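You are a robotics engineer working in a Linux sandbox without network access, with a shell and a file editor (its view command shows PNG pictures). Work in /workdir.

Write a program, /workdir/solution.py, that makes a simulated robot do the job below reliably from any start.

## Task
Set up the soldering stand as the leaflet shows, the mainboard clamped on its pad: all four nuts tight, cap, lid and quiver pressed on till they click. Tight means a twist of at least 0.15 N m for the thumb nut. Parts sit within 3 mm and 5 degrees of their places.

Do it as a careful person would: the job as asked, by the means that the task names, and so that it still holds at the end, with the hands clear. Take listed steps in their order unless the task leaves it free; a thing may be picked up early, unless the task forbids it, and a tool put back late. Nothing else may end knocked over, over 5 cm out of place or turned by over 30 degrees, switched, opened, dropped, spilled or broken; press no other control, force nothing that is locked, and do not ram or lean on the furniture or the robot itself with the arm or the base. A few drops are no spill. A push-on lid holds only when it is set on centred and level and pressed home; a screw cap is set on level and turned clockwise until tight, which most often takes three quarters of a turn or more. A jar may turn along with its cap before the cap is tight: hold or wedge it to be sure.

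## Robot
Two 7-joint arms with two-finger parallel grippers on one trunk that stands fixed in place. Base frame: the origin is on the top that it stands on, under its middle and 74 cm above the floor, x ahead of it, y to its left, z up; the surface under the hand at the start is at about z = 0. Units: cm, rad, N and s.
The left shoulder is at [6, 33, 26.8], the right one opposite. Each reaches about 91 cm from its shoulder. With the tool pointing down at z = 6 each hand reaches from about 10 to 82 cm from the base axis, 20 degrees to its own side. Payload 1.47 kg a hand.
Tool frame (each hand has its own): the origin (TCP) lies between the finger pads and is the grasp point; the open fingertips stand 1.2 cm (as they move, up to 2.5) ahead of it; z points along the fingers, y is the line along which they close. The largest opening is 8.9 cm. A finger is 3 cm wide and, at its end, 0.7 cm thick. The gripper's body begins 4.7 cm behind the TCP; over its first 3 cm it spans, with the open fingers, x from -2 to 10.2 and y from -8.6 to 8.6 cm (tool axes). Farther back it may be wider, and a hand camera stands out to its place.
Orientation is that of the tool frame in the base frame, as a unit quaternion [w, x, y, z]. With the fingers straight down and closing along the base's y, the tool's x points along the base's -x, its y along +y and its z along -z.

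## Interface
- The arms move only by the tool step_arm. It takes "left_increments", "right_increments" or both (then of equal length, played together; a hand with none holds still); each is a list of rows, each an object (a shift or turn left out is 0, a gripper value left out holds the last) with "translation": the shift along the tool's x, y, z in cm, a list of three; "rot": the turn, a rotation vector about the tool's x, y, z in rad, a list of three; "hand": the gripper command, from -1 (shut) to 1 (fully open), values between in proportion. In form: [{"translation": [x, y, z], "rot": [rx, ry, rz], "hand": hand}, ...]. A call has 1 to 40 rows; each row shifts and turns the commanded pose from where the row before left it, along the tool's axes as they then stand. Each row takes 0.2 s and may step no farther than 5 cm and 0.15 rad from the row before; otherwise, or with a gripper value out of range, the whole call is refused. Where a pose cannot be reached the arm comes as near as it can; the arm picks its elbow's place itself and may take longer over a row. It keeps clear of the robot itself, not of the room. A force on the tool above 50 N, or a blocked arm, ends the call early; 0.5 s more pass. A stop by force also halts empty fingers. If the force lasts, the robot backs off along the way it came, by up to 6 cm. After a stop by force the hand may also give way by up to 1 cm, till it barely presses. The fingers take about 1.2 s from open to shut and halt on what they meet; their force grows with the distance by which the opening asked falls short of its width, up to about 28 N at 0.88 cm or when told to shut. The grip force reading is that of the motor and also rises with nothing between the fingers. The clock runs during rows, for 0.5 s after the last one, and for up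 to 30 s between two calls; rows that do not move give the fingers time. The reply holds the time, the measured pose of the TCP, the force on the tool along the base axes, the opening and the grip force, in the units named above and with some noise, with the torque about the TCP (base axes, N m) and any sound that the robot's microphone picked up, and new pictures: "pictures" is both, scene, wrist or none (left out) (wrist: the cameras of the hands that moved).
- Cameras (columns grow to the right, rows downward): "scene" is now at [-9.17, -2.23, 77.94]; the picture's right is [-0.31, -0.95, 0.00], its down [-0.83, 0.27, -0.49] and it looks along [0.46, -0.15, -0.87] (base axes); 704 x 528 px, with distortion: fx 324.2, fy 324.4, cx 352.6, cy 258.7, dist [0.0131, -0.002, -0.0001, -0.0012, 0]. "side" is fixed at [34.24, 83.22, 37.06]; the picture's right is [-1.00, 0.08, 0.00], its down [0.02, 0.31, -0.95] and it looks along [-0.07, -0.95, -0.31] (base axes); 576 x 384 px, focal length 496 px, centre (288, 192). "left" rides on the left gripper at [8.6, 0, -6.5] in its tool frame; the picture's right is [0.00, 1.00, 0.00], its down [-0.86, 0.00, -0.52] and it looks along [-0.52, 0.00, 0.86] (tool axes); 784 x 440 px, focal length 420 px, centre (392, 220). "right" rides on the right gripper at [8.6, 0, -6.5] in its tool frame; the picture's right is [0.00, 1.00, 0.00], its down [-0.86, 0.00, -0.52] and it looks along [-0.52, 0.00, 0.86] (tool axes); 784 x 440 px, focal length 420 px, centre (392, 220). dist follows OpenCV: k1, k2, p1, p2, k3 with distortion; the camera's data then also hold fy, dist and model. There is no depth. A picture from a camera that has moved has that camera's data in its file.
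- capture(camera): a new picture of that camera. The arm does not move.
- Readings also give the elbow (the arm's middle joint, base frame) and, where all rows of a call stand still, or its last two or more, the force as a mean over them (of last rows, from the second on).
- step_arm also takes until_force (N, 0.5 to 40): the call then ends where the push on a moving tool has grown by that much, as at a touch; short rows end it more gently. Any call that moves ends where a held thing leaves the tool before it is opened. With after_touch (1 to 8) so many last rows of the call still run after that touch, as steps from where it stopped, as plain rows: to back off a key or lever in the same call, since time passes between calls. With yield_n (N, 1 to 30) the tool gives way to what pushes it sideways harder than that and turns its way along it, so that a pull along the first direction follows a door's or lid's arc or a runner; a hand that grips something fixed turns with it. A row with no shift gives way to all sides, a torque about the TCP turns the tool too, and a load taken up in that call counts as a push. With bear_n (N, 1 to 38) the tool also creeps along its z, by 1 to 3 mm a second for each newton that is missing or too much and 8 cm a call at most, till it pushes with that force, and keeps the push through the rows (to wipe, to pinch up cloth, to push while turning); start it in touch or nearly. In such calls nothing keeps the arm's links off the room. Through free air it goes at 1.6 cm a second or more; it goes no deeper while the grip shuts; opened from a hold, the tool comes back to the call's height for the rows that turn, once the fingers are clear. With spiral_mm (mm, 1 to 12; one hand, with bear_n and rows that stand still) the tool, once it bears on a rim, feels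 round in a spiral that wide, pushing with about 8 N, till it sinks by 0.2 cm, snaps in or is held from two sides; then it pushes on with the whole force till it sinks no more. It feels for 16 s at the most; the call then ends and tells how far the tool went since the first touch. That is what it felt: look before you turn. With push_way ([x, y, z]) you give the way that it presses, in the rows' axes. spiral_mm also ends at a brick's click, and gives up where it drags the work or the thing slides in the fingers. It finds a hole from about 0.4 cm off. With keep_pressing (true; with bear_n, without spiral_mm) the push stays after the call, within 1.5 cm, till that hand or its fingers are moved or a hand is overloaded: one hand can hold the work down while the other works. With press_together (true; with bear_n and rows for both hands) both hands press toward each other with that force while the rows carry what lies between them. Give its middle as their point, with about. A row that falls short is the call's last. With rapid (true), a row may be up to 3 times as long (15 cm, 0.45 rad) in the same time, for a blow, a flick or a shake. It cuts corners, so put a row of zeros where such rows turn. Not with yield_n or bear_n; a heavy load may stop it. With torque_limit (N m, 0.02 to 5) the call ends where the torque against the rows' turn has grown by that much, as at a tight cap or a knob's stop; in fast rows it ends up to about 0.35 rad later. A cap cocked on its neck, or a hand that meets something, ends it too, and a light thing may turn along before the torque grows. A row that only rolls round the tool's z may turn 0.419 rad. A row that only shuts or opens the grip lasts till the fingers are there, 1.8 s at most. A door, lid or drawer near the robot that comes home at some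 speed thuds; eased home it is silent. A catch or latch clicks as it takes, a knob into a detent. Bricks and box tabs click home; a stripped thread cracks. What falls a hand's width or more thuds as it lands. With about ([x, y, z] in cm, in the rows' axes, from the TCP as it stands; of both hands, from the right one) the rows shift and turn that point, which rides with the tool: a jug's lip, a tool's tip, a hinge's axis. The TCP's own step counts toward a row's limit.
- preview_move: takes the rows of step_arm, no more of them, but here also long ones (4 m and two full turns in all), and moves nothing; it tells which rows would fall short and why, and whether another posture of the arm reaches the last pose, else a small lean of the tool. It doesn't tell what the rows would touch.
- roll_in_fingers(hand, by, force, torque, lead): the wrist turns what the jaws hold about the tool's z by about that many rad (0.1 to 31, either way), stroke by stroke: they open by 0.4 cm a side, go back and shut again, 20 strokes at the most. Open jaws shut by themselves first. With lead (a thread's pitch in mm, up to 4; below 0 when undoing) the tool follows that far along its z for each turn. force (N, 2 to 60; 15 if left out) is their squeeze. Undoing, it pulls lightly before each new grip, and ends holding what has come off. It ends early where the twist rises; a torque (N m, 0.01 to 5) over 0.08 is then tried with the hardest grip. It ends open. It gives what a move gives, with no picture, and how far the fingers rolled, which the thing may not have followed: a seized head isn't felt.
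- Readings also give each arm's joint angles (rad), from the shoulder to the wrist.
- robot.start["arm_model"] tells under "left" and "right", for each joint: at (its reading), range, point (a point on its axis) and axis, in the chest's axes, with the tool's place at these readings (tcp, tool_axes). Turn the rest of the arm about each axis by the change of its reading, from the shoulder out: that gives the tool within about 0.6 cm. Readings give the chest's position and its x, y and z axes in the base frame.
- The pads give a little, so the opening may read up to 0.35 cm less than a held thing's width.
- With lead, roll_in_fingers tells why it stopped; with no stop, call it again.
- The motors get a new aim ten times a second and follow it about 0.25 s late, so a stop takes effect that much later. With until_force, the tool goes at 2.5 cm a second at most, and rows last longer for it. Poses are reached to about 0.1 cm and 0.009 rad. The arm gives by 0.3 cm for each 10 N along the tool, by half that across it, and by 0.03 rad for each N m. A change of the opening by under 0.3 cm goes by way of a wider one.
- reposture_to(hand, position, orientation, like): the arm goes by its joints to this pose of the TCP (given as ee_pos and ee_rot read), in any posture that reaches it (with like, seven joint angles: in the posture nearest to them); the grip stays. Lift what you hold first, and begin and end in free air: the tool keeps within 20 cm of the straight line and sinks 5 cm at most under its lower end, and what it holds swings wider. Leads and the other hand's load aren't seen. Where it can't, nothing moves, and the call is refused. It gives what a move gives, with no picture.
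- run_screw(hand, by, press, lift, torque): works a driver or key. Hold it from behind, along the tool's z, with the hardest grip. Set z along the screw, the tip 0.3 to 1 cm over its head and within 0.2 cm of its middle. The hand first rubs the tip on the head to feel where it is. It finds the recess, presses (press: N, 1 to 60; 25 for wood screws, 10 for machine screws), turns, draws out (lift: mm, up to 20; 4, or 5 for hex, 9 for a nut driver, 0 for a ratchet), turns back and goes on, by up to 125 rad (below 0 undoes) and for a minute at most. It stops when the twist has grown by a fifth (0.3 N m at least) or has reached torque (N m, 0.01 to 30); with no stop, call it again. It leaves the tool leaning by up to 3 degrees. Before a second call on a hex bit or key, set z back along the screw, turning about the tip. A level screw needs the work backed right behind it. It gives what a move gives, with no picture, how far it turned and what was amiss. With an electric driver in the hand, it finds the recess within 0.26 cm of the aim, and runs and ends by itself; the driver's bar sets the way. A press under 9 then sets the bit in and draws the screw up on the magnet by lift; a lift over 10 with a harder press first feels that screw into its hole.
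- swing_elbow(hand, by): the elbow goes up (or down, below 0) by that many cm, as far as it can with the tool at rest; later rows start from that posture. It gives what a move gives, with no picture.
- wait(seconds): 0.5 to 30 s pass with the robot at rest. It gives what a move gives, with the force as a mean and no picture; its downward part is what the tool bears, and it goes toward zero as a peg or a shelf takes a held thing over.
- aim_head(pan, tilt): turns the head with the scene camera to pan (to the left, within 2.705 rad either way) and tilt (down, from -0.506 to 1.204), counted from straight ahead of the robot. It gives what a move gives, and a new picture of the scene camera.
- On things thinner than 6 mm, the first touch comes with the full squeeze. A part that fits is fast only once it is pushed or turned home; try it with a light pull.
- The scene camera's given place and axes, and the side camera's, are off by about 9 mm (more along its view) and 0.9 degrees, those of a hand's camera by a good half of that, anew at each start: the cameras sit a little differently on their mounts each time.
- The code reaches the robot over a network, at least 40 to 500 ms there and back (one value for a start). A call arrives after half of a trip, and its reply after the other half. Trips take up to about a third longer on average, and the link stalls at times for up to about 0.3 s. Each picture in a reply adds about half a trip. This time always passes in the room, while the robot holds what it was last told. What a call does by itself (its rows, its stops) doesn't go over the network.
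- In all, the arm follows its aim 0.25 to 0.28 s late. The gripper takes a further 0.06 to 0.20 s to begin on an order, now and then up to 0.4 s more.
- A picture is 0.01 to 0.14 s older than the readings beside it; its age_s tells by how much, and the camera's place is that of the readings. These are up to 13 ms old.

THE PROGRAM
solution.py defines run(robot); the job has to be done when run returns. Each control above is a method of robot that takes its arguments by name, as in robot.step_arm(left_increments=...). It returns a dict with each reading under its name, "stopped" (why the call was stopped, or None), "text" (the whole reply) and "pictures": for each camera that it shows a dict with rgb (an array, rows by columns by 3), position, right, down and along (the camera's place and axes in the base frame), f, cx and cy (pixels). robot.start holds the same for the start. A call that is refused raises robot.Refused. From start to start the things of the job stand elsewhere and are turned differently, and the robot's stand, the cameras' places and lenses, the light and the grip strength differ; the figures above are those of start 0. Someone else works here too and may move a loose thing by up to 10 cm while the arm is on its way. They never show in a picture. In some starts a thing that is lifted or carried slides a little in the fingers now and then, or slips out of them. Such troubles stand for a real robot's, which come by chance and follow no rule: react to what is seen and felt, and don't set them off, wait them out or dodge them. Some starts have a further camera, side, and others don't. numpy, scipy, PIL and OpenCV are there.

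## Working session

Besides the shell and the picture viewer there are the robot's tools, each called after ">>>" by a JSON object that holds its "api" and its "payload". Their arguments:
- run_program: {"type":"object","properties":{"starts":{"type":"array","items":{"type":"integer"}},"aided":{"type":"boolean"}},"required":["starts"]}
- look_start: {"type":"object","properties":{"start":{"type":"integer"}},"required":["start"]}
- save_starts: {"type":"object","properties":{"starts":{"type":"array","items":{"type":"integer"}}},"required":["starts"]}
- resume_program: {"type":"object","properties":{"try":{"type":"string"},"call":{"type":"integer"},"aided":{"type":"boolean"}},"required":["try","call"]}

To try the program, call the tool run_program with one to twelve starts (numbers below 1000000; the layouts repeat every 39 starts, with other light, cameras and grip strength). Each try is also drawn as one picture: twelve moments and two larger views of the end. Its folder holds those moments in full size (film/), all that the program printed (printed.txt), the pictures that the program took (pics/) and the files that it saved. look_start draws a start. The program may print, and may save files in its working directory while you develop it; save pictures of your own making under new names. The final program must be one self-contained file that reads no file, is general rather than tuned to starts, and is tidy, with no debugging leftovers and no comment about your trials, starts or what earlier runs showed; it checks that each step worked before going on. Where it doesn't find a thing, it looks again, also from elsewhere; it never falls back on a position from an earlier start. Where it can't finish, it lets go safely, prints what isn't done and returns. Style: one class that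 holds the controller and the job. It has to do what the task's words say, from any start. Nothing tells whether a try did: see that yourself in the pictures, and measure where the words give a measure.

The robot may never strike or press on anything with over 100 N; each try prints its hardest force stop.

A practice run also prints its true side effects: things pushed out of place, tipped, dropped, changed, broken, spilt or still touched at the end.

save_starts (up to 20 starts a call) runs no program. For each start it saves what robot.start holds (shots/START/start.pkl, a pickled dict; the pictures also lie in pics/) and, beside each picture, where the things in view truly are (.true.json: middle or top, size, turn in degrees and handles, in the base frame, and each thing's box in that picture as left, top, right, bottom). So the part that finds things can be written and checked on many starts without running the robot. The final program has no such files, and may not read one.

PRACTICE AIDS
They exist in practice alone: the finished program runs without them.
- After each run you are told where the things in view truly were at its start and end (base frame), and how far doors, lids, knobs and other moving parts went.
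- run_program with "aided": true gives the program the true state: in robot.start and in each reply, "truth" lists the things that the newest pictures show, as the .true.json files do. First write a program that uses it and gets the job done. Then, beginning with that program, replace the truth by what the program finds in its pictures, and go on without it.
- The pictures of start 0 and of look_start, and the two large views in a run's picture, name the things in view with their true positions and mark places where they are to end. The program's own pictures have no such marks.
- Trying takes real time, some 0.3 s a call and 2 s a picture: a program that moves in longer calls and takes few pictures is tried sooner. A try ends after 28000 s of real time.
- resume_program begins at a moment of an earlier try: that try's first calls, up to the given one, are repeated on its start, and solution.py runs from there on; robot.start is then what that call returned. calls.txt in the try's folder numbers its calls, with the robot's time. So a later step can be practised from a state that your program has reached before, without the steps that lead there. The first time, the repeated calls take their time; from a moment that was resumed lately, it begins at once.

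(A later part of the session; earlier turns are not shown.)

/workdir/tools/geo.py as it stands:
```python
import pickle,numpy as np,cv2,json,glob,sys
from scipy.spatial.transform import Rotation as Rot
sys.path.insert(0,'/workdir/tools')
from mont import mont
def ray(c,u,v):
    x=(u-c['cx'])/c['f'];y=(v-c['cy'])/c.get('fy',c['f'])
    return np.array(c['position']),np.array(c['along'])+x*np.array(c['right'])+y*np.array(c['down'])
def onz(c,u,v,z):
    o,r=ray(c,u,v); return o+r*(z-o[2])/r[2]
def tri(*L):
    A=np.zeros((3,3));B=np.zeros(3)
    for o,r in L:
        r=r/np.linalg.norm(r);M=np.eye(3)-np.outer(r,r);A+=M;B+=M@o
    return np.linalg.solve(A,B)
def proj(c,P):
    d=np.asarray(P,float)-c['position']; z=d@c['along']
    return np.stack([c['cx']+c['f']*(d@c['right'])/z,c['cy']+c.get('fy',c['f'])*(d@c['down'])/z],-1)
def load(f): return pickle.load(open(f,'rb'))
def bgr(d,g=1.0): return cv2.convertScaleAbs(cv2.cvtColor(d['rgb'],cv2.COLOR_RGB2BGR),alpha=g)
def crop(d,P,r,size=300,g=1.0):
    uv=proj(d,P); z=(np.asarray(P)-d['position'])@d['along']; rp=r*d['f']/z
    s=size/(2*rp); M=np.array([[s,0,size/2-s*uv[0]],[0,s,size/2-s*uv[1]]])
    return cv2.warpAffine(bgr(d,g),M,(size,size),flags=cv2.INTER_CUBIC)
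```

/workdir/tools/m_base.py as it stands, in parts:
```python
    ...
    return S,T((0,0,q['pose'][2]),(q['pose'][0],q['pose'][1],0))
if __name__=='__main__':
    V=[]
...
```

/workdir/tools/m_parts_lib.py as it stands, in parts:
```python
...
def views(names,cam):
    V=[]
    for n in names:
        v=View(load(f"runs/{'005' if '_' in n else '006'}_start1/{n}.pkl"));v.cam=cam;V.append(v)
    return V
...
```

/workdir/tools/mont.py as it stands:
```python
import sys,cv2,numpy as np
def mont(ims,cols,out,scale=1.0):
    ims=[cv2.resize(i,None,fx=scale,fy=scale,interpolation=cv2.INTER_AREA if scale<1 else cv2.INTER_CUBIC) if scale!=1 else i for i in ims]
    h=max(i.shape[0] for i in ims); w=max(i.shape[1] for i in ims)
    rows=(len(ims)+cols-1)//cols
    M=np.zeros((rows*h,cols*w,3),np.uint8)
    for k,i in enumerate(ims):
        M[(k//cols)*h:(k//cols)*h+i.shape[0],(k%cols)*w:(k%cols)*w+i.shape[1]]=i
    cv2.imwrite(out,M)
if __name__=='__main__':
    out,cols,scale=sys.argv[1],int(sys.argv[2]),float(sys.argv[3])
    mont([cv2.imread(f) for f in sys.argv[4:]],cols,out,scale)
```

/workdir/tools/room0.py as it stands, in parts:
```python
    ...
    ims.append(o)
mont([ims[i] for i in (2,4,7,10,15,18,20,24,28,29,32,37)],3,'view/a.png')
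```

>>> {"api": "run_program", "payload": {"starts": [13,15,25,27,28,32,7,29,20,30,21,8]}}

```text
start 13: the program ran to its end; ended at 30 s after 16 calls; force stops 0; side effects: none; picture: runs/008_start13/film.png
truly, at the start (base frame, cm): soldering stand base middle [33.3, -2.0, 2.4], turned -90.0 degrees; small heat pad middle [29.9, 39.6, 0.8], turned -120.0 degrees; customer mainboard middle [27.6, 20.7, 1.5], turned -90.0 degrees; black spacer middle [52.6, 23.7, 0.7], turned 86.0 degrees; black spacer middle [49.0, 1.4, 0.5], turned -21.0 degrees; black spacer middle [49.3, 6.1, 0.5], turned -126.0 degrees; black spacer middle [44.8, 39.3, 0.5], turned 85.0 degrees; clamp bar middle [44.2, 25.5, 1.6], turned 0.0 degrees; clamp bar middle [48.8, 25.5, 1.6], turned 0.0 degrees; large solder reel middle [20.3, -14.2, 1.4], turned -158.0 degrees; sealed rosin tin middle [22.5, -30.7, 1.4], turned 172.0 degrees; brass wool pot middle [32.8, -27.6, 1.9], turned -49.0 degrees; tip wiper middle [48.0, -10.2, 0.7], turned 7.0 degrees; cordless iron middle [32.6, -40.4, 2.1], turned -104.0 degrees; thumb nut middle [12.8, 1.8, 0.7], turned -99.0 degrees; thumb nut middle [49.2, 11.8, 0.7], turned -86.0 degrees
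truly, at the end (base frame, cm): soldering stand base middle [33.3, -2.0, 2.4], turned -90.0 degrees; small heat pad middle [29.9, 39.6, 0.8], turned -120.0 degrees; customer mainboard middle [27.6, 20.7, 1.5], turned -90.0 degrees; black spacer middle [52.6, 23.7, 0.7], turned 86.0 degrees; black spacer middle [49.0, 1.4, 0.5], turned -21.0 degrees; black spacer middle [49.3, 6.1, 0.5], turned -126.0 degrees; black spacer middle [44.8, 39.3, 0.5], turned 85.0 degrees; clamp bar middle [44.2, 25.5, 1.6], turned 0.0 degrees; clamp bar middle [48.8, 25.5, 1.6], turned 0.0 degrees; large solder reel middle [20.3, -14.2, 1.4], turned -158.0 degrees; sealed rosin tin middle [22.5, -30.7, 1.4], turned 172.0 degrees; brass wool pot middle [32.8, -27.6, 1.9], turned -49.0 degrees; tip wiper middle [48.0, -10.2, 0.7], turned 7.0 degrees; cordless iron middle [32.6, -40.4, 2.1], turned -104.0 degrees; thumb nut middle [12.8, 1.8, 0.7], turned -99.0 degrees; thumb nut middle [49.2, 11.8, 0.7], turned -86.0 degrees

start 15: the program ran to its end; ended at 36 s after 16 calls; force stops 0; side effects: none; picture: runs/008_start15/film.png
truly, at the start (base frame, cm): soldering stand base middle [31.8, 8.7, 2.4], turned -88.0 degrees; small heat pad middle [58.4, 36.6, 0.5], turned -67.0 degrees; customer mainboard middle [27.6, 30.7, 1.5], turned -90.0 degrees; black spacer middle [7.4, 15.1, 0.5], turned -144.0 degrees; black spacer middle [12.8, 26.8, 0.5], turned 22.0 degrees; black spacer middle [44.1, 48.9, 0.5], turned 128.0 degrees; clamp bar middle [44.2, 35.5, 1.6], turned 0.0 degrees; clamp bar middle [48.8, 35.5, 1.6], turned 0.0 degrees; large solder reel middle [45.8, -4.4, 1.4], turned 109.0 degrees; sealed rosin tin middle [38.5, -20.4, 1.4],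 turned 44.0 degrees; brass wool pot middle [25.9, -22.2, 1.9], turned 83.0 degrees; tip wiper middle [10.7, -4.8, 0.7], turned 39.0 degrees; cordless iron middle [36.7, -27.3, 2.1], turned -90.0 degrees; thumb nut middle [29.2, 48.3, 0.7], turned -156.0 degrees; thumb nut middle [46.0, 13.7, 0.7], turned -25.0 degrees; thumb nut middle [48.4, 45.5, 0.9], turned -162.0 degrees
truly, at the end (base frame, cm): soldering stand base middle [31.8, 8.7, 2.4], turned -88.0 degrees; small heat pad middle [58.4, 36.6, 0.5], turned -67.0 degrees; customer mainboard middle [27.6, 30.7, 1.5], turned -90.0 degrees; black spacer middle [7.4, 15.1, 0.5], turned -144.0 degrees; black spacer middle [17.1, 51.3, 0.5], turned 109.0 degrees; black spacer middle [44.1, 48.9, 0.5], turned 128.0 degrees; clamp bar middle [44.2, 35.5, 1.6], turned 0.0 degrees; clamp bar middle [48.8, 35.5, 1.6], turned 0.0 degrees; large solder reel middle [45.8, -4.4, 1.4], turned 109.0 degrees; sealed rosin tin middle [38.5, -20.4, 1.4], turned 44.0 degrees; brass wool pot middle [25.9, -22.2, 1.9], turned 83.0 degrees; tip wiper middle [10.7, -4.8, 0.7], turned 39.0 degrees; cordless iron middle [36.7, -27.3, 2.1], turned -90.0 degrees; thumb nut middle [29.2, 48.3, 0.7], turned -156.0 degrees; thumb nut middle [46.0, 13.7, 0.7], turned -25.0 degrees; thumb nut middle [48.4, 45.5, 0.9], turned -162.0 degrees

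start 25: the program ran to its end; ended at 32 s after 16 calls; force stops 0; side effects: none; picture: runs/008_start25/film.png
truly, at the start (base frame, cm): soldering stand base middle [28.9, -6.1, 2.4], turned 10.0 degrees; small heat pad middle [42.7, 34.8, 0.8], turned 46.0 degrees; customer mainboard middle [22.8, 17.3, 1.5], turned -91.0 degrees; black spacer middle [35.8, 6.2, 0.5], turned 39.0 degrees; black spacer middle [43.5, 9.7, 0.5], turned 113.0 degrees; black spacer middle [14.3, 22.4, 0.5], turned 13.0 degrees; black spacer middle [15.3, 11.8, 0.5], turned -11.0 degrees; clamp bar middle [39.5, 21.8, 1.6], turned -1.0 degrees; clamp bar middle [44.1, 21.7, 1.6], turned -1.0 degrees; large solder reel middle [17.4, -28.2, 1.8], turned -156.0 degrees; sealed rosin tin middle [35.2, -29.2, 1.4], turned 44.0 degrees; brass wool pot middle [43.3, -25.5, 1.9], turned -27.0 degrees; tip wiper middle [54.8, -35.0, 0.7], turned 40.0 degrees; cordless iron middle [31.7, -42.3, 2.0], turned -90.0 degrees; thumb nut middle [29.2, 11.0, 1.0], turned 2.0 degrees; thumb nut middle [24.5, 29.9, 1.2], turned -56.0 degrees
truly, at the end (base frame, cm): soldering stand base middle [28.9, -6.1, 2.4], turned 10.0 degrees; small heat pad middle [42.7, 34.8, 0.8], turned 46.0 degrees; customer mainboard middle [22.8, 17.3, 1.5], turned -91.0 degrees; black spacer middle [35.8, 6.2, 0.5], turned 39.0 degrees; black spacer middle [43.5, 9.7, 0.5], turned 113.0 degrees; black spacer middle [14.3, 22.4, 0.5], turned 13.0 degrees; black spacer middle [15.3, 11.8, 0.5], turned -11.0 degrees; clamp bar middle [39.5, 21.8, 1.6], turned -1.0 degrees; clamp bar middle [44.1, 21.7, 1.6], turned -1.0 degrees; large solder reel middle [17.4, -28.2, 1.8], turned -156.0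 degrees; sealed rosin tin middle [35.2, -29.2, 1.4], turned 44.0 degrees; brass wool pot middle [43.3, -25.5, 1.9], turned -27.0 degrees; tip wiper middle [54.8, -35.0, 0.7], turned 40.0 degrees; cordless iron middle [31.7, -42.3, 2.0], turned -90.0 degrees; thumb nut middle [29.2, 11.0, 1.0], turned 2.0 degrees; thumb nut middle [24.5, 29.9, 1.2], turned -56.0 degrees

start 27: the program ran to its end; ended at 36 s after 16 calls; force stops 0; side effects: none; picture: runs/008_start27/film.png
truly, at the start (base frame, cm): soldering stand base middle [34.0, 7.5, 2.4], turned -90.0 degrees; small heat pad middle [22.7, 47.3, 1.0], turned 27.0 degrees; customer mainboard middle [21.3, 36.0, 1.5], turned -103.0 degrees; black spacer middle [45.4, 46.5, 0.7], turned -22.0 degrees; black spacer middle [53.7, 31.6, 0.5], turned 15.0 degrees; black spacer middle [44.8, 19.1, 0.5], turned 111.0 degrees; black spacer middle [34.5, 38.7, 1.0], turned 14.0 degrees; clamp bar middle [38.6, 36.9, 1.6], turned -13.0 degrees; clamp bar middle [43.1, 35.9, 1.6], turned -13.0 degrees; large solder reel middle [35.8, -13.3, 1.9], turned -5.0 degrees; sealed rosin tin middle [57.0, -19.4, 0.9], turned -92.0 degrees; brass wool pot middle [19.7, 9.0, 1.4], turned -87.0 degrees; tip wiper middle [48.2, -22.9, 1.2], turned 124.0 degrees; cordless iron middle [35.1, -26.4, 2.1], turned -90.0 degrees; thumb nut middle [52.6, 35.6, 0.7], turned 74.0 degrees; thumb nut middle [9.5, 15.4, 0.7], turned -127.0 degrees
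truly, at the end (base frame, cm): soldering stand base middle [34.0, 7.5, 2.4], turned -90.0 degrees; small heat pad middle [22.7, 47.3, 1.0], turned 27.0 degrees; customer mainboard middle [21.3, 36.0, 1.5], turned -103.0 degrees; black spacer middle [45.4, 46.5, 0.7], turned -22.0 degrees; black spacer middle [53.7, 31.6, 0.5], turned 15.0 degrees; black spacer middle [44.8, 19.1, 0.5], turned 111.0 degrees; black spacer middle [34.5, 38.7, 1.0], turned 14.0 degrees; clamp bar middle [38.6, 36.9, 1.6], turned -13.0 degrees; clamp bar middle [43.1, 35.9, 1.6], turned -13.0 degrees; large solder reel middle [35.8, -13.3, 1.9], turned -5.0 degrees; sealed rosin tin middle [57.0, -19.4, 0.9], turned -92.0 degrees; brass wool pot middle [19.7, 9.0, 1.4], turned -87.0 degrees; tip wiper middle [48.2, -22.9, 1.2], turned 124.0 degrees; cordless iron middle [35.1, -26.4, 2.1], turned -90.0 degrees; thumb nut middle [52.6, 35.6, 0.7], turned 74.0 degrees; thumb nut middle [9.5, 15.4, 0.7], turned -127.0 degrees

start 28: the program ran to its end; ended at 31 s after 16 calls; force stops 0; side effects: none; picture: runs/008_start28/film.png
truly, at the start (base frame, cm): soldering stand base middle [23.3, -22.0, 2.4], turned -90.0 degrees; small heat pad middle [37.5, 18.9, 0.8], turned 43.0 degrees; customer mainboard middle [17.6, 0.7, 1.5], turned -88.0 degrees; black spacer middle [20.4, 6.4, 1.0], turned 171.0 degrees; black spacer middle [37.7, -7.1, 0.5], turned -92.0 degrees; black spacer middle [24.1, -5.0, 0.7], turned -7.0 degrees; black spacer middle [39.7, -3.8, 0.8], turned -65.0 degrees; clamp bar middle [34.0, 6.1, 1.6], turned 2.0 degrees; clamp bar middle [38.6, 6.3, 1.6], turned 2.0 degrees; large solder reel middle [28.8, -64.6, 1.7], turned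 97.0 degrees; sealed rosin tin middle [14.4, -45.9, 1.4], turned -93.0 degrees; brass wool pot middle [5.3, -17.4, 1.4], turned 138.0 degrees; tip wiper middle [36.2, -15.1, 0.7], turned 99.0 degrees; cordless iron middle [26.8, -59.6, 2.1], turned -88.0 degrees; thumb nut middle [46.6, 2.9, 0.7], turned -84.0 degrees; thumb nut middle [2.9, -11.0, 0.7], turned -170.0 degrees
truly, at the end (base frame, cm): soldering stand base middle [23.3, -22.0, 2.4], turned -90.0 degrees; small heat pad middle [37.5, 18.9, 0.8], turned 43.0 degrees; customer mainboard middle [17.6, 0.7, 1.5], turned -88.0 degrees; black spacer middle [20.4, 6.4, 1.0], turned 171.0 degrees; black spacer middle [37.7, -7.1, 0.5], turned -92.0 degrees; black spacer middle [24.1, -5.0, 0.7], turned -7.0 degrees; black spacer middle [39.7, -3.8, 0.8], turned -65.0 degrees; clamp bar middle [34.0, 6.1, 1.6], turned 2.0 degrees; clamp bar middle [38.6, 6.3, 1.6], turned 2.0 degrees; large solder reel middle [28.8, -64.6, 1.7], turned 97.0 degrees; sealed rosin tin middle [14.4, -45.9, 1.4], turned -93.0 degrees; brass wool pot middle [5.3, -17.4, 1.4], turned 138.0 degrees; tip wiper middle [36.2, -15.1, 0.7], turned 99.0 degrees; cordless iron middle [26.8, -59.6, 2.1], turned -88.0 degrees; thumb nut middle [46.6, 2.9, 0.7], turned -84.0 degrees; thumb nut middle [2.9, -11.0, 0.7], turned -170.0 degrees

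start 32: the program ran to its end; ended at 26 s after 16 calls; force stops 0; side effects: none; picture: runs/008_start32/film.png
truly, at the start (base frame, cm): soldering stand base middle [33.3, -32.0, 2.4], turned -90.0 degrees; small heat pad middle [21.0, 4.3, 0.8], turned 175.0 degrees; customer mainboard middle [27.6, -9.3, 1.5], turned -90.0 degrees; black spacer middle [51.9, 2.9, 0.8], turned 41.0 degrees; black spacer middle [32.2, -15.3, 0.7], turned -175.0 degrees; black spacer middle [46.5, 9.6, 0.5], turned -120.0 degrees; black spacer middle [23.3, -20.6, 0.5], turned 14.0 degrees; clamp bar middle [44.2, -4.5, 1.6], turned 0.0 degrees; clamp bar middle [48.8, -4.5, 1.6], turned 0.0 degrees; large solder reel middle [41.4, -51.8, 1.9], turned -87.0 degrees; sealed rosin tin middle [38.3, -78.1, 0.9], turned 129.0 degrees; brass wool pot middle [16.6, -50.5, 1.8], turned -142.0 degrees; tip wiper middle [46.6, -41.4, 0.7], turned 102.0 degrees; cordless iron middle [31.7, -65.8, 2.1], turned -87.0 degrees; thumb nut middle [45.8, -25.4, 0.7], turned 62.0 degrees; thumb nut middle [16.2, -23.7, 0.7], turned -4.0 degrees
truly, at the end (base frame, cm): soldering stand base middle [33.3, -32.0, 2.4], turned -90.0 degrees; small heat pad middle [21.0, 4.3, 0.8], turned 175.0 degrees; customer mainboard middle [27.6, -9.3, 1.5], turned -90.0 degrees; black spacer middle [51.9, 2.9, 0.8], turned 41.0 degrees; black spacer middle [32.2, -15.3, 0.7], turned -175.0 degrees; black spacer middle [46.5, 9.6, 0.5], turned -120.0 degrees; black spacer middle [23.3, -20.6, 0.5], turned 14.0 degrees; clamp bar middle [44.2, -4.5, 1.6], turned 0.0 degrees; clamp bar middle [48.8, -4.5, 1.6], turned 0.0 degrees; large solder reel middle [41.4, -51.8, 1.9],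 turned -87.0 degrees; sealed rosin tin middle [38.3, -78.1, 0.9], turned 129.0 degrees; brass wool pot middle [16.6, -50.5, 1.8], turned -142.0 degrees; tip wiper middle [46.6, -41.4, 0.7], turned 102.0 degrees; cordless iron middle [31.7, -65.8, 2.1], turned -87.0 degrees; thumb nut middle [45.8, -25.4, 0.7], turned 62.0 degrees; thumb nut middle [16.2, -23.7, 0.7], turned -4.0 degrees

start 7: the program ran to its end; ended at 31 s after 16 calls; force stops 0; side effects: none; picture: runs/008_start7/film.png
truly, at the start (base frame, cm): soldering stand base middle [29.5, -22.3, 2.4], turned 0.0 degrees; small heat pad middle [43.9, 18.1, 0.5], turned 108.0 degrees; customer mainboard middle [27.5, -4.3, 1.5], turned -90.0 degrees; black spacer middle [33.8, -12.0, 0.5], turned -56.0 degrees; black spacer middle [60.0, 0.0, 0.5], turned 7.0 degrees; black spacer middle [29.7, 4.3, 1.0], turned 127.0 degrees; black spacer middle [26.1, -34.8, 0.5], turned -18.0 degrees; clamp bar middle [44.2, 0.5, 1.6], turned 0.0 degrees; clamp bar middle [48.8, 0.5, 1.6], turned 0.0 degrees; large solder reel middle [38.8, -55.0, 1.9], turned 76.0 degrees; sealed rosin tin middle [31.1, -68.5, 0.9], turned -150.0 degrees; brass wool pot middle [42.1, -72.7, 1.4], turned -94.0 degrees; tip wiper middle [36.5, -47.0, 1.2], turned -53.0 degrees; cordless iron middle [34.7, -61.8, 2.1], turned -89.0 degrees; thumb nut middle [55.7, -2.6, 0.7], turned 178.0 degrees; thumb nut middle [49.0, -15.6, 0.7], turned -102.0 degrees
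truly, at the end (base frame, cm): soldering stand base middle [29.5, -22.3, 2.4], turned 0.0 degrees; small heat pad middle [43.9, 18.1, 0.5], turned 108.0 degrees; customer mainboard middle [27.5, -4.3, 1.5], turned -90.0 degrees; black spacer middle [33.8, -12.0, 0.5], turned -56.0 degrees; black spacer middle [60.0, 0.0, 0.5], turned 7.0 degrees; black spacer middle [29.7, 4.3, 1.0], turned 127.0 degrees; black spacer middle [26.1, -34.8, 0.5], turned -18.0 degrees; clamp bar middle [44.2, 0.5, 1.6], turned 0.0 degrees; clamp bar middle [48.8, 0.5, 1.6], turned 0.0 degrees; large solder reel middle [38.8, -55.0, 1.9], turned 76.0 degrees; sealed rosin tin middle [31.1, -68.5, 0.9], turned -150.0 degrees; brass wool pot middle [42.1, -72.7, 1.4], turned -94.0 degrees; tip wiper middle [36.5, -47.0, 1.2], turned -53.0 degrees; cordless iron middle [34.7, -61.8, 2.1], turned -89.0 degrees; thumb nut middle [55.7, -2.6, 0.7], turned 178.0 degrees; thumb nut middle [49.0, -15.6, 0.7], turned -102.0 degrees

start 29: the program ran to its end; ended at 31 s after 16 calls; force stops 0; side effects: none; picture: runs/008_start29/film.png
truly, at the start (base frame, cm): soldering stand base middle [28.0, 6.1, 2.4], turned -89.0 degrees; small heat pad middle [23.7, 40.3, 1.0], turned -36.0 degrees; customer mainboard middle [27.6, 30.7, 1.5], turned -90.0 degrees; black spacer middle [48.2, 53.8, 0.5], turned 107.0 degrees; black spacer middle [40.1, 14.6, 0.5], turned -11.0 degrees; black spacer middle [33.9, 40.1, 1.0], turned 82.0 degrees; black spacer middle [15.6, 3.0, 0.5], turned -168.0 degrees; clamp bar middle [44.2, 35.5, 1.6], turned 0.0 degrees; clamp bar middle [48.8, 35.5, 1.6], turned 0.0 degrees; large solder reel middle [44.2, 7.8, 1.4], turned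 -81.0 degrees; sealed rosin tin middle [47.8, -10.5, 1.4], turned 170.0 degrees; brass wool pot middle [41.0, -9.3, 1.8], turned -57.0 degrees; tip wiper middle [17.1, -24.6, 0.7], turned 30.0 degrees; cordless iron middle [36.7, -27.3, 2.1], turned -90.0 degrees; thumb nut middle [14.4, 25.2, 0.7], turned -66.0 degrees; thumb nut middle [65.6, 38.6, 0.7], turned -75.0 degrees
truly, at the end (base frame, cm): soldering stand base middle [28.0, 6.1, 2.4], turned -89.0 degrees; small heat pad middle [23.7, 40.3, 1.0], turned -36.0 degrees; customer mainboard middle [27.6, 30.7, 1.5], turned -90.0 degrees; black spacer middle [48.2, 53.8, 0.5], turned 107.0 degrees; black spacer middle [40.1, 14.6, 0.5], turned -11.0 degrees; black spacer middle [33.9, 40.1, 1.0], turned 82.0 degrees; black spacer middle [15.6, 3.0, 0.5], turned -168.0 degrees; clamp bar middle [44.2, 35.5, 1.6], turned 0.0 degrees; clamp bar middle [48.8, 35.5, 1.6], turned 0.0 degrees; large solder reel middle [44.2, 7.8, 1.4], turned -81.0 degrees; sealed rosin tin middle [47.8, -10.5, 1.4], turned 170.0 degrees; brass wool pot middle [41.0, -9.3, 1.8], turned -57.0 degrees; tip wiper middle [17.1, -24.6, 0.7], turned 30.0 degrees; cordless iron middle [36.7, -27.3, 2.1], turned -90.0 degrees; thumb nut middle [14.4, 25.2, 0.7], turned -66.0 degrees; thumb nut middle [65.6, 38.6, 0.7], turned -75.0 degrees

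start 20: the program ran to its end; ended at 34 s after 17 calls; force stops 0; side effects: none; picture: runs/008_start20/film.png
truly, at the start (base frame, cm): soldering stand base middle [28.3, -37.0, 2.4], turned -90.0 degrees; small heat pad middle [18.1, 2.7, 0.8], turned -32.0 degrees; customer mainboard middle [22.3, -14.7, 1.5], turned -90.0 degrees; black spacer middle [16.1, -39.2, 0.5], turned -104.0 degrees; black spacer middle [44.1, -39.2, 0.5], turned 119.0 degrees; black spacer middle [28.1, 5.0, 0.5], turned 95.0 degrees; black spacer middle [15.4, -33.2, 0.5], turned 96.0 degrees; clamp bar middle [38.9, -9.9, 1.6], turned 0.0 degrees; clamp bar middle [43.5, -9.9, 1.6], turned 0.0 degrees; large solder reel middle [45.6, -63.9, 1.4], turned 50.0 degrees; sealed rosin tin middle [29.6, -70.8, 1.4], turned 83.0 degrees; brass wool pot middle [10.8, -67.9, 1.9], turned 94.0 degrees; tip wiper middle [42.4, -46.2, 0.7], turned -23.0 degrees; cordless iron middle [19.2, -76.0, 2.1], turned -100.0 degrees; thumb nut middle [39.3, -25.1, 0.7], turned 34.0 degrees; thumb nut middle [50.7, -7.0, 0.7], turned 64.0 degrees
truly, at the end (base frame, cm): soldering stand base middle [28.3, -37.0, 2.4], turned -90.0 degrees; small heat pad middle [18.1, 2.7, 0.8], turned -32.0 degrees; customer mainboard middle [22.3, -14.7, 1.5], turned -90.0 degrees; black spacer middle [16.1, -39.2, 0.5], turned -104.0 degrees; black spacer middle [44.1, -39.2, 0.5], turned 119.0 degrees; black spacer middle [28.1, 5.0, 0.5], turned 95.0 degrees; black spacer middle [15.4, -33.2, 0.5], turned 96.0 degrees; clamp bar middle [38.9, -9.9, 1.6], turned 0.0 degrees; clamp bar middle [43.5, -9.9, 1.6], turned 0.0 degrees; large solder reel middle [45.6, -63.9, 1.4],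 turned 50.0 degrees; brass wool pot middle [10.8, -67.9, 1.9], turned 94.0 degrees; tip wiper middle [42.4, -46.2, 0.7], turned -23.0 degrees; cordless iron middle [19.2, -76.0, 2.1], turned -100.0 degrees; thumb nut middle [39.3, -25.1, 0.7], turned 34.0 degrees; thumb nut middle [50.7, -7.0, 0.7], turned 64.0 degrees; thumb nut middle [39.7, 7.2, 0.7], turned 167.0 degrees

start 30: the program ran to its end; ended at 28 s after 16 calls; force stops 0; side effects: none; picture: runs/008_start30/film.png
truly, at the start (base frame, cm): soldering stand base middle [28.3, -7.0, 2.4], turned -90.0 degrees; small heat pad middle [41.6, 3.9, 0.5], turned 95.0 degrees; customer mainboard middle [22.6, 15.7, 1.5], turned -90.0 degrees; black spacer middle [9.8, -0.5, 0.5], turned -122.0 degrees; black spacer middle [6.9, 9.8, 0.5], turned 77.0 degrees; black spacer middle [14.6, -10.7, 0.5], turned 76.0 degrees; black spacer middle [17.3, -6.4, 0.5], turned -38.0 degrees; clamp bar middle [39.2, 20.5, 1.6], turned 0.0 degrees; clamp bar middle [43.8, 20.5, 1.6], turned 0.0 degrees; large solder reel middle [18.9, -39.3, 1.9], turned -98.0 degrees; sealed rosin tin middle [11.4, -16.2, 0.9], turned 44.0 degrees; brass wool pot middle [41.3, -6.7, 1.4], turned 5.0 degrees; tip wiper middle [34.6, -53.2, 0.7], turned 112.0 degrees; cordless iron middle [31.7, -42.3, 2.1], turned -90.0 degrees; thumb nut middle [29.5, 24.4, 1.2], turned -22.0 degrees; thumb nut middle [6.8, 21.2, 0.7], turned 43.0 degrees
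truly, at the end (base frame, cm): soldering stand base middle [28.3, -7.0, 2.4], turned -90.0 degrees; small heat pad middle [41.6, 3.9, 0.5], turned 95.0 degrees; customer mainboard middle [22.6, 15.7, 1.5], turned -90.0 degrees; black spacer middle [9.8, -0.5, 0.5], turned -122.0 degrees; black spacer middle [6.9, 9.8, 0.5], turned 77.0 degrees; black spacer middle [14.6, -10.7, 0.5], turned 76.0 degrees; black spacer middle [17.3, -6.4, 0.5], turned -38.0 degrees; clamp bar middle [39.2, 20.5, 1.6], turned 0.0 degrees; clamp bar middle [43.8, 20.5, 1.6], turned 0.0 degrees; large solder reel middle [18.9, -39.3, 1.9], turned -98.0 degrees; sealed rosin tin middle [11.4, -16.2, 0.9], turned 44.0 degrees; brass wool pot middle [41.3, -6.7, 1.4], turned 5.0 degrees; tip wiper middle [34.6, -53.2, 0.7], turned 112.0 degrees; cordless iron middle [31.7, -42.3, 2.1], turned -90.0 degrees; thumb nut middle [29.5, 24.4, 1.2], turned -22.0 degrees; thumb nut middle [6.8, 21.2, 0.7], turned 43.0 degrees

start 21: the program ran to its end; ended at 36 s after 16 calls; force stops 0; side effects: none; picture: runs/008_start21/film.png
truly, at the start (base frame, cm): soldering stand base middle [31.9, 8.1, 2.4], turned 91.0 degrees; small heat pad middle [21.5, 45.2, 0.9], turned -10.0 degrees; customer mainboard middle [27.6, 30.7, 1.5], turned -90.0 degrees; black spacer middle [45.9, 14.6, 0.5], turned -39.0 degrees; black spacer middle [20.7, 37.0, 0.5], turned 21.0 degrees; black spacer middle [5.1, 19.1, 0.5], turned -8.0 degrees; black spacer middle [13.3, 13.6, 0.5], turned -18.0 degrees; clamp bar middle [44.2, 35.5, 1.6], turned 0.0 degrees; clamp bar middle [48.8, 35.5, 1.6], turned 0.0 degrees; large solder reel middle [45.3, -2.6, 1.4], turned 75.0 degrees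; sealed rosin tin middle [52.5, -17.4, 0.9], turned 89.0 degrees; brass wool pot middle [29.7, -14.8, 1.9], turned 119.0 degrees; tip wiper middle [34.9, -37.5, 0.7], turned -77.0 degrees; cordless iron middle [34.2, -28.7, 2.1], turned -88.0 degrees; thumb nut middle [30.4, 47.8, 0.7], turned 179.0 degrees; thumb nut middle [34.6, 27.1, 1.2], turned 71.0 degrees
truly, at the end (base frame, cm): soldering stand base middle [31.9, 8.1, 2.4], turned 91.0 degrees; small heat pad middle [21.5, 45.2, 0.9], turned -10.0 degrees; customer mainboard middle [27.6, 30.7, 1.5], turned -90.0 degrees; black spacer middle [45.9, 14.6, 0.5], turned -39.0 degrees; black spacer middle [20.7, 37.0, 0.5], turned 21.0 degrees; black spacer middle [13.3, 13.6, 0.5], turned -18.0 degrees; clamp bar middle [44.2, 35.5, 1.6], turned 0.0 degrees; clamp bar middle [48.8, 35.5, 1.6], turned 0.0 degrees; large solder reel middle [45.3, -2.6, 1.4], turned 75.0 degrees; sealed rosin tin middle [52.5, -17.4, 0.9], turned 89.0 degrees; brass wool pot middle [29.7, -14.8, 1.9], turned 119.0 degrees; tip wiper middle [34.9, -37.5, 0.7], turned -77.0 degrees; cordless iron middle [34.2, -28.7, 2.1], turned -88.0 degrees; thumb nut middle [30.4, 47.8, 0.7], turned 179.0 degrees; thumb nut middle [34.6, 27.1, 1.2], turned 71.0 degrees; thumb nut middle [28.8, 52.9, 0.7], turned -79.0 degrees

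start 8: the program ran to its end; ended at 27 s after 16 calls; force stops 0; side effects: none; picture: runs/008_start8/film.png
truly, at the start (base frame, cm): soldering stand base middle [35.9, -25.6, 2.4], turned -86.0 degrees; small heat pad middle [36.6, 4.6, 1.0], turned -112.0 degrees; customer mainboard middle [27.6, -4.3, 1.5], turned -90.0 degrees; black spacer middle [40.7, -3.8, 1.0], turned -87.0 degrees; black spacer middle [12.5, 5.1, 0.5], turned -2.0 degrees; black spacer middle [46.3, -17.4, 0.5], turned 126.0 degrees; black spacer middle [42.6, 14.2, 0.5], turned -51.0 degrees; clamp bar middle [44.2, 0.5, 1.6], turned 0.0 degrees; clamp bar middle [48.8, 0.5, 1.6], turned 0.0 degrees; large solder reel middle [39.4, -50.0, 1.9], turned 90.0 degrees; sealed rosin tin middle [26.3, -70.2, 0.9], turned 96.0 degrees; brass wool pot middle [47.7, -69.6, 1.4], turned -42.0 degrees; tip wiper middle [22.1, -50.4, 1.2], turned 116.0 degrees; cordless iron middle [35.2, -62.0, 2.1], turned -89.0 degrees; thumb nut middle [20.6, 16.2, 0.7], turned -21.0 degrees; thumb nut middle [49.4, -10.5, 1.0], turned -172.0 degrees
truly, at the end (base frame, cm): soldering stand base middle [35.9, -25.6, 2.4], turned -86.0 degrees; small heat pad middle [36.6, 4.6, 1.0], turned -112.0 degrees; customer mainboard middle [27.6, -4.3, 1.5], turned -90.0 degrees; black spacer middle [40.7, -3.8, 1.0], turned -87.0 degrees; black spacer middle [12.5, 5.1, 0.5], turned -2.0 degrees; black spacer middle [46.3, -17.4, 0.5], turned 126.0 degrees; black spacer middle [42.6, 14.2, 0.5], turned -51.0 degrees; clamp bar middle [44.2, 0.5, 1.6], turned 0.0 degrees; clamp bar middle [48.8, 0.5, 1.6], turned 0.0 degrees; large solder reel middle [39.4, -50.0, 1.9], turned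 90.0 degrees; sealed rosin tin middle [26.3, -70.2, 0.9], turned 96.0 degrees; brass wool pot middle [47.7, -69.6, 1.4], turned -42.0 degrees; tip wiper middle [22.1, -50.4, 1.2], turned 116.0 degrees; cordless iron middle [35.2, -62.0, 2.1], turned -89.0 degrees; thumb nut middle [20.6, 16.2, 0.7], turned -21.0 degrees; thumb nut middle [49.4, -10.5, 1.0], turned -172.0 degrees
```

```bash
cd /workdir; ls runs
```

```text
002_start1
004_start0
005_start1
006_start1
007_start8
008_start13
008_start15
008_start20
008_start21
008_start25
008_start27
008_start28
008_start29
008_start30
008_start32
008_start7
008_start8
```

```bash
cd /workdir
cat > tools/ortho.py <<'E'
import sys;sys.path.insert(0,'tools')
from geo import *
def ortho(sv,s=8,z=1.0):
    r=sv['room'];xs=np.arange(r['back']-2,r['back']-74,-1/s);ys=np.arange(r['right']+118,r['right']+6,-1/s)
    X,Y=np.meshgrid(xs,ys,indexing='ij');P=np.stack([X,Y,0*X+z],-1);out=np.zeros(X.shape+(3,),np.uint8);best=np.full(X.shape,1e9)
    for v in sv['views']:
        p=v['pic'];uv=proj(p,P).astype(np.float32);u,w=uv[...,0],uv[...,1]
        c=np.abs(w-200)+1000*((w>290)|(w<0));im=cv2.remap(bgr(p),u,w,cv2.INTER_LINEAR);m=c<best;out[m]=im[m];best[m]=c[m]
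    return out
if __name__=='__main__':
    ims=[]
    for n in sys.argv[1:]:
        o=ortho(load(glob.glob(f'runs/*_start{n}/survey.pkl')[-1] if 0 else sorted(glob.glob(f'runs/*_start{n}/survey.pkl'))[-1]));cv2.putText(o,n,(5,25),0,1,(0,255,255),2);ims.append(o)
    mont(ims,2,'view/a.png')
E
python3 tools/ortho.py 13 15 25 27 28 32; cp view/a.png view/b.png; python3 tools/ortho.py 7 29 20 30 21 8; grep -h -E "False|refused" runs/008*/printed.txt | cut -c1-200
```

```text
(no output)
```

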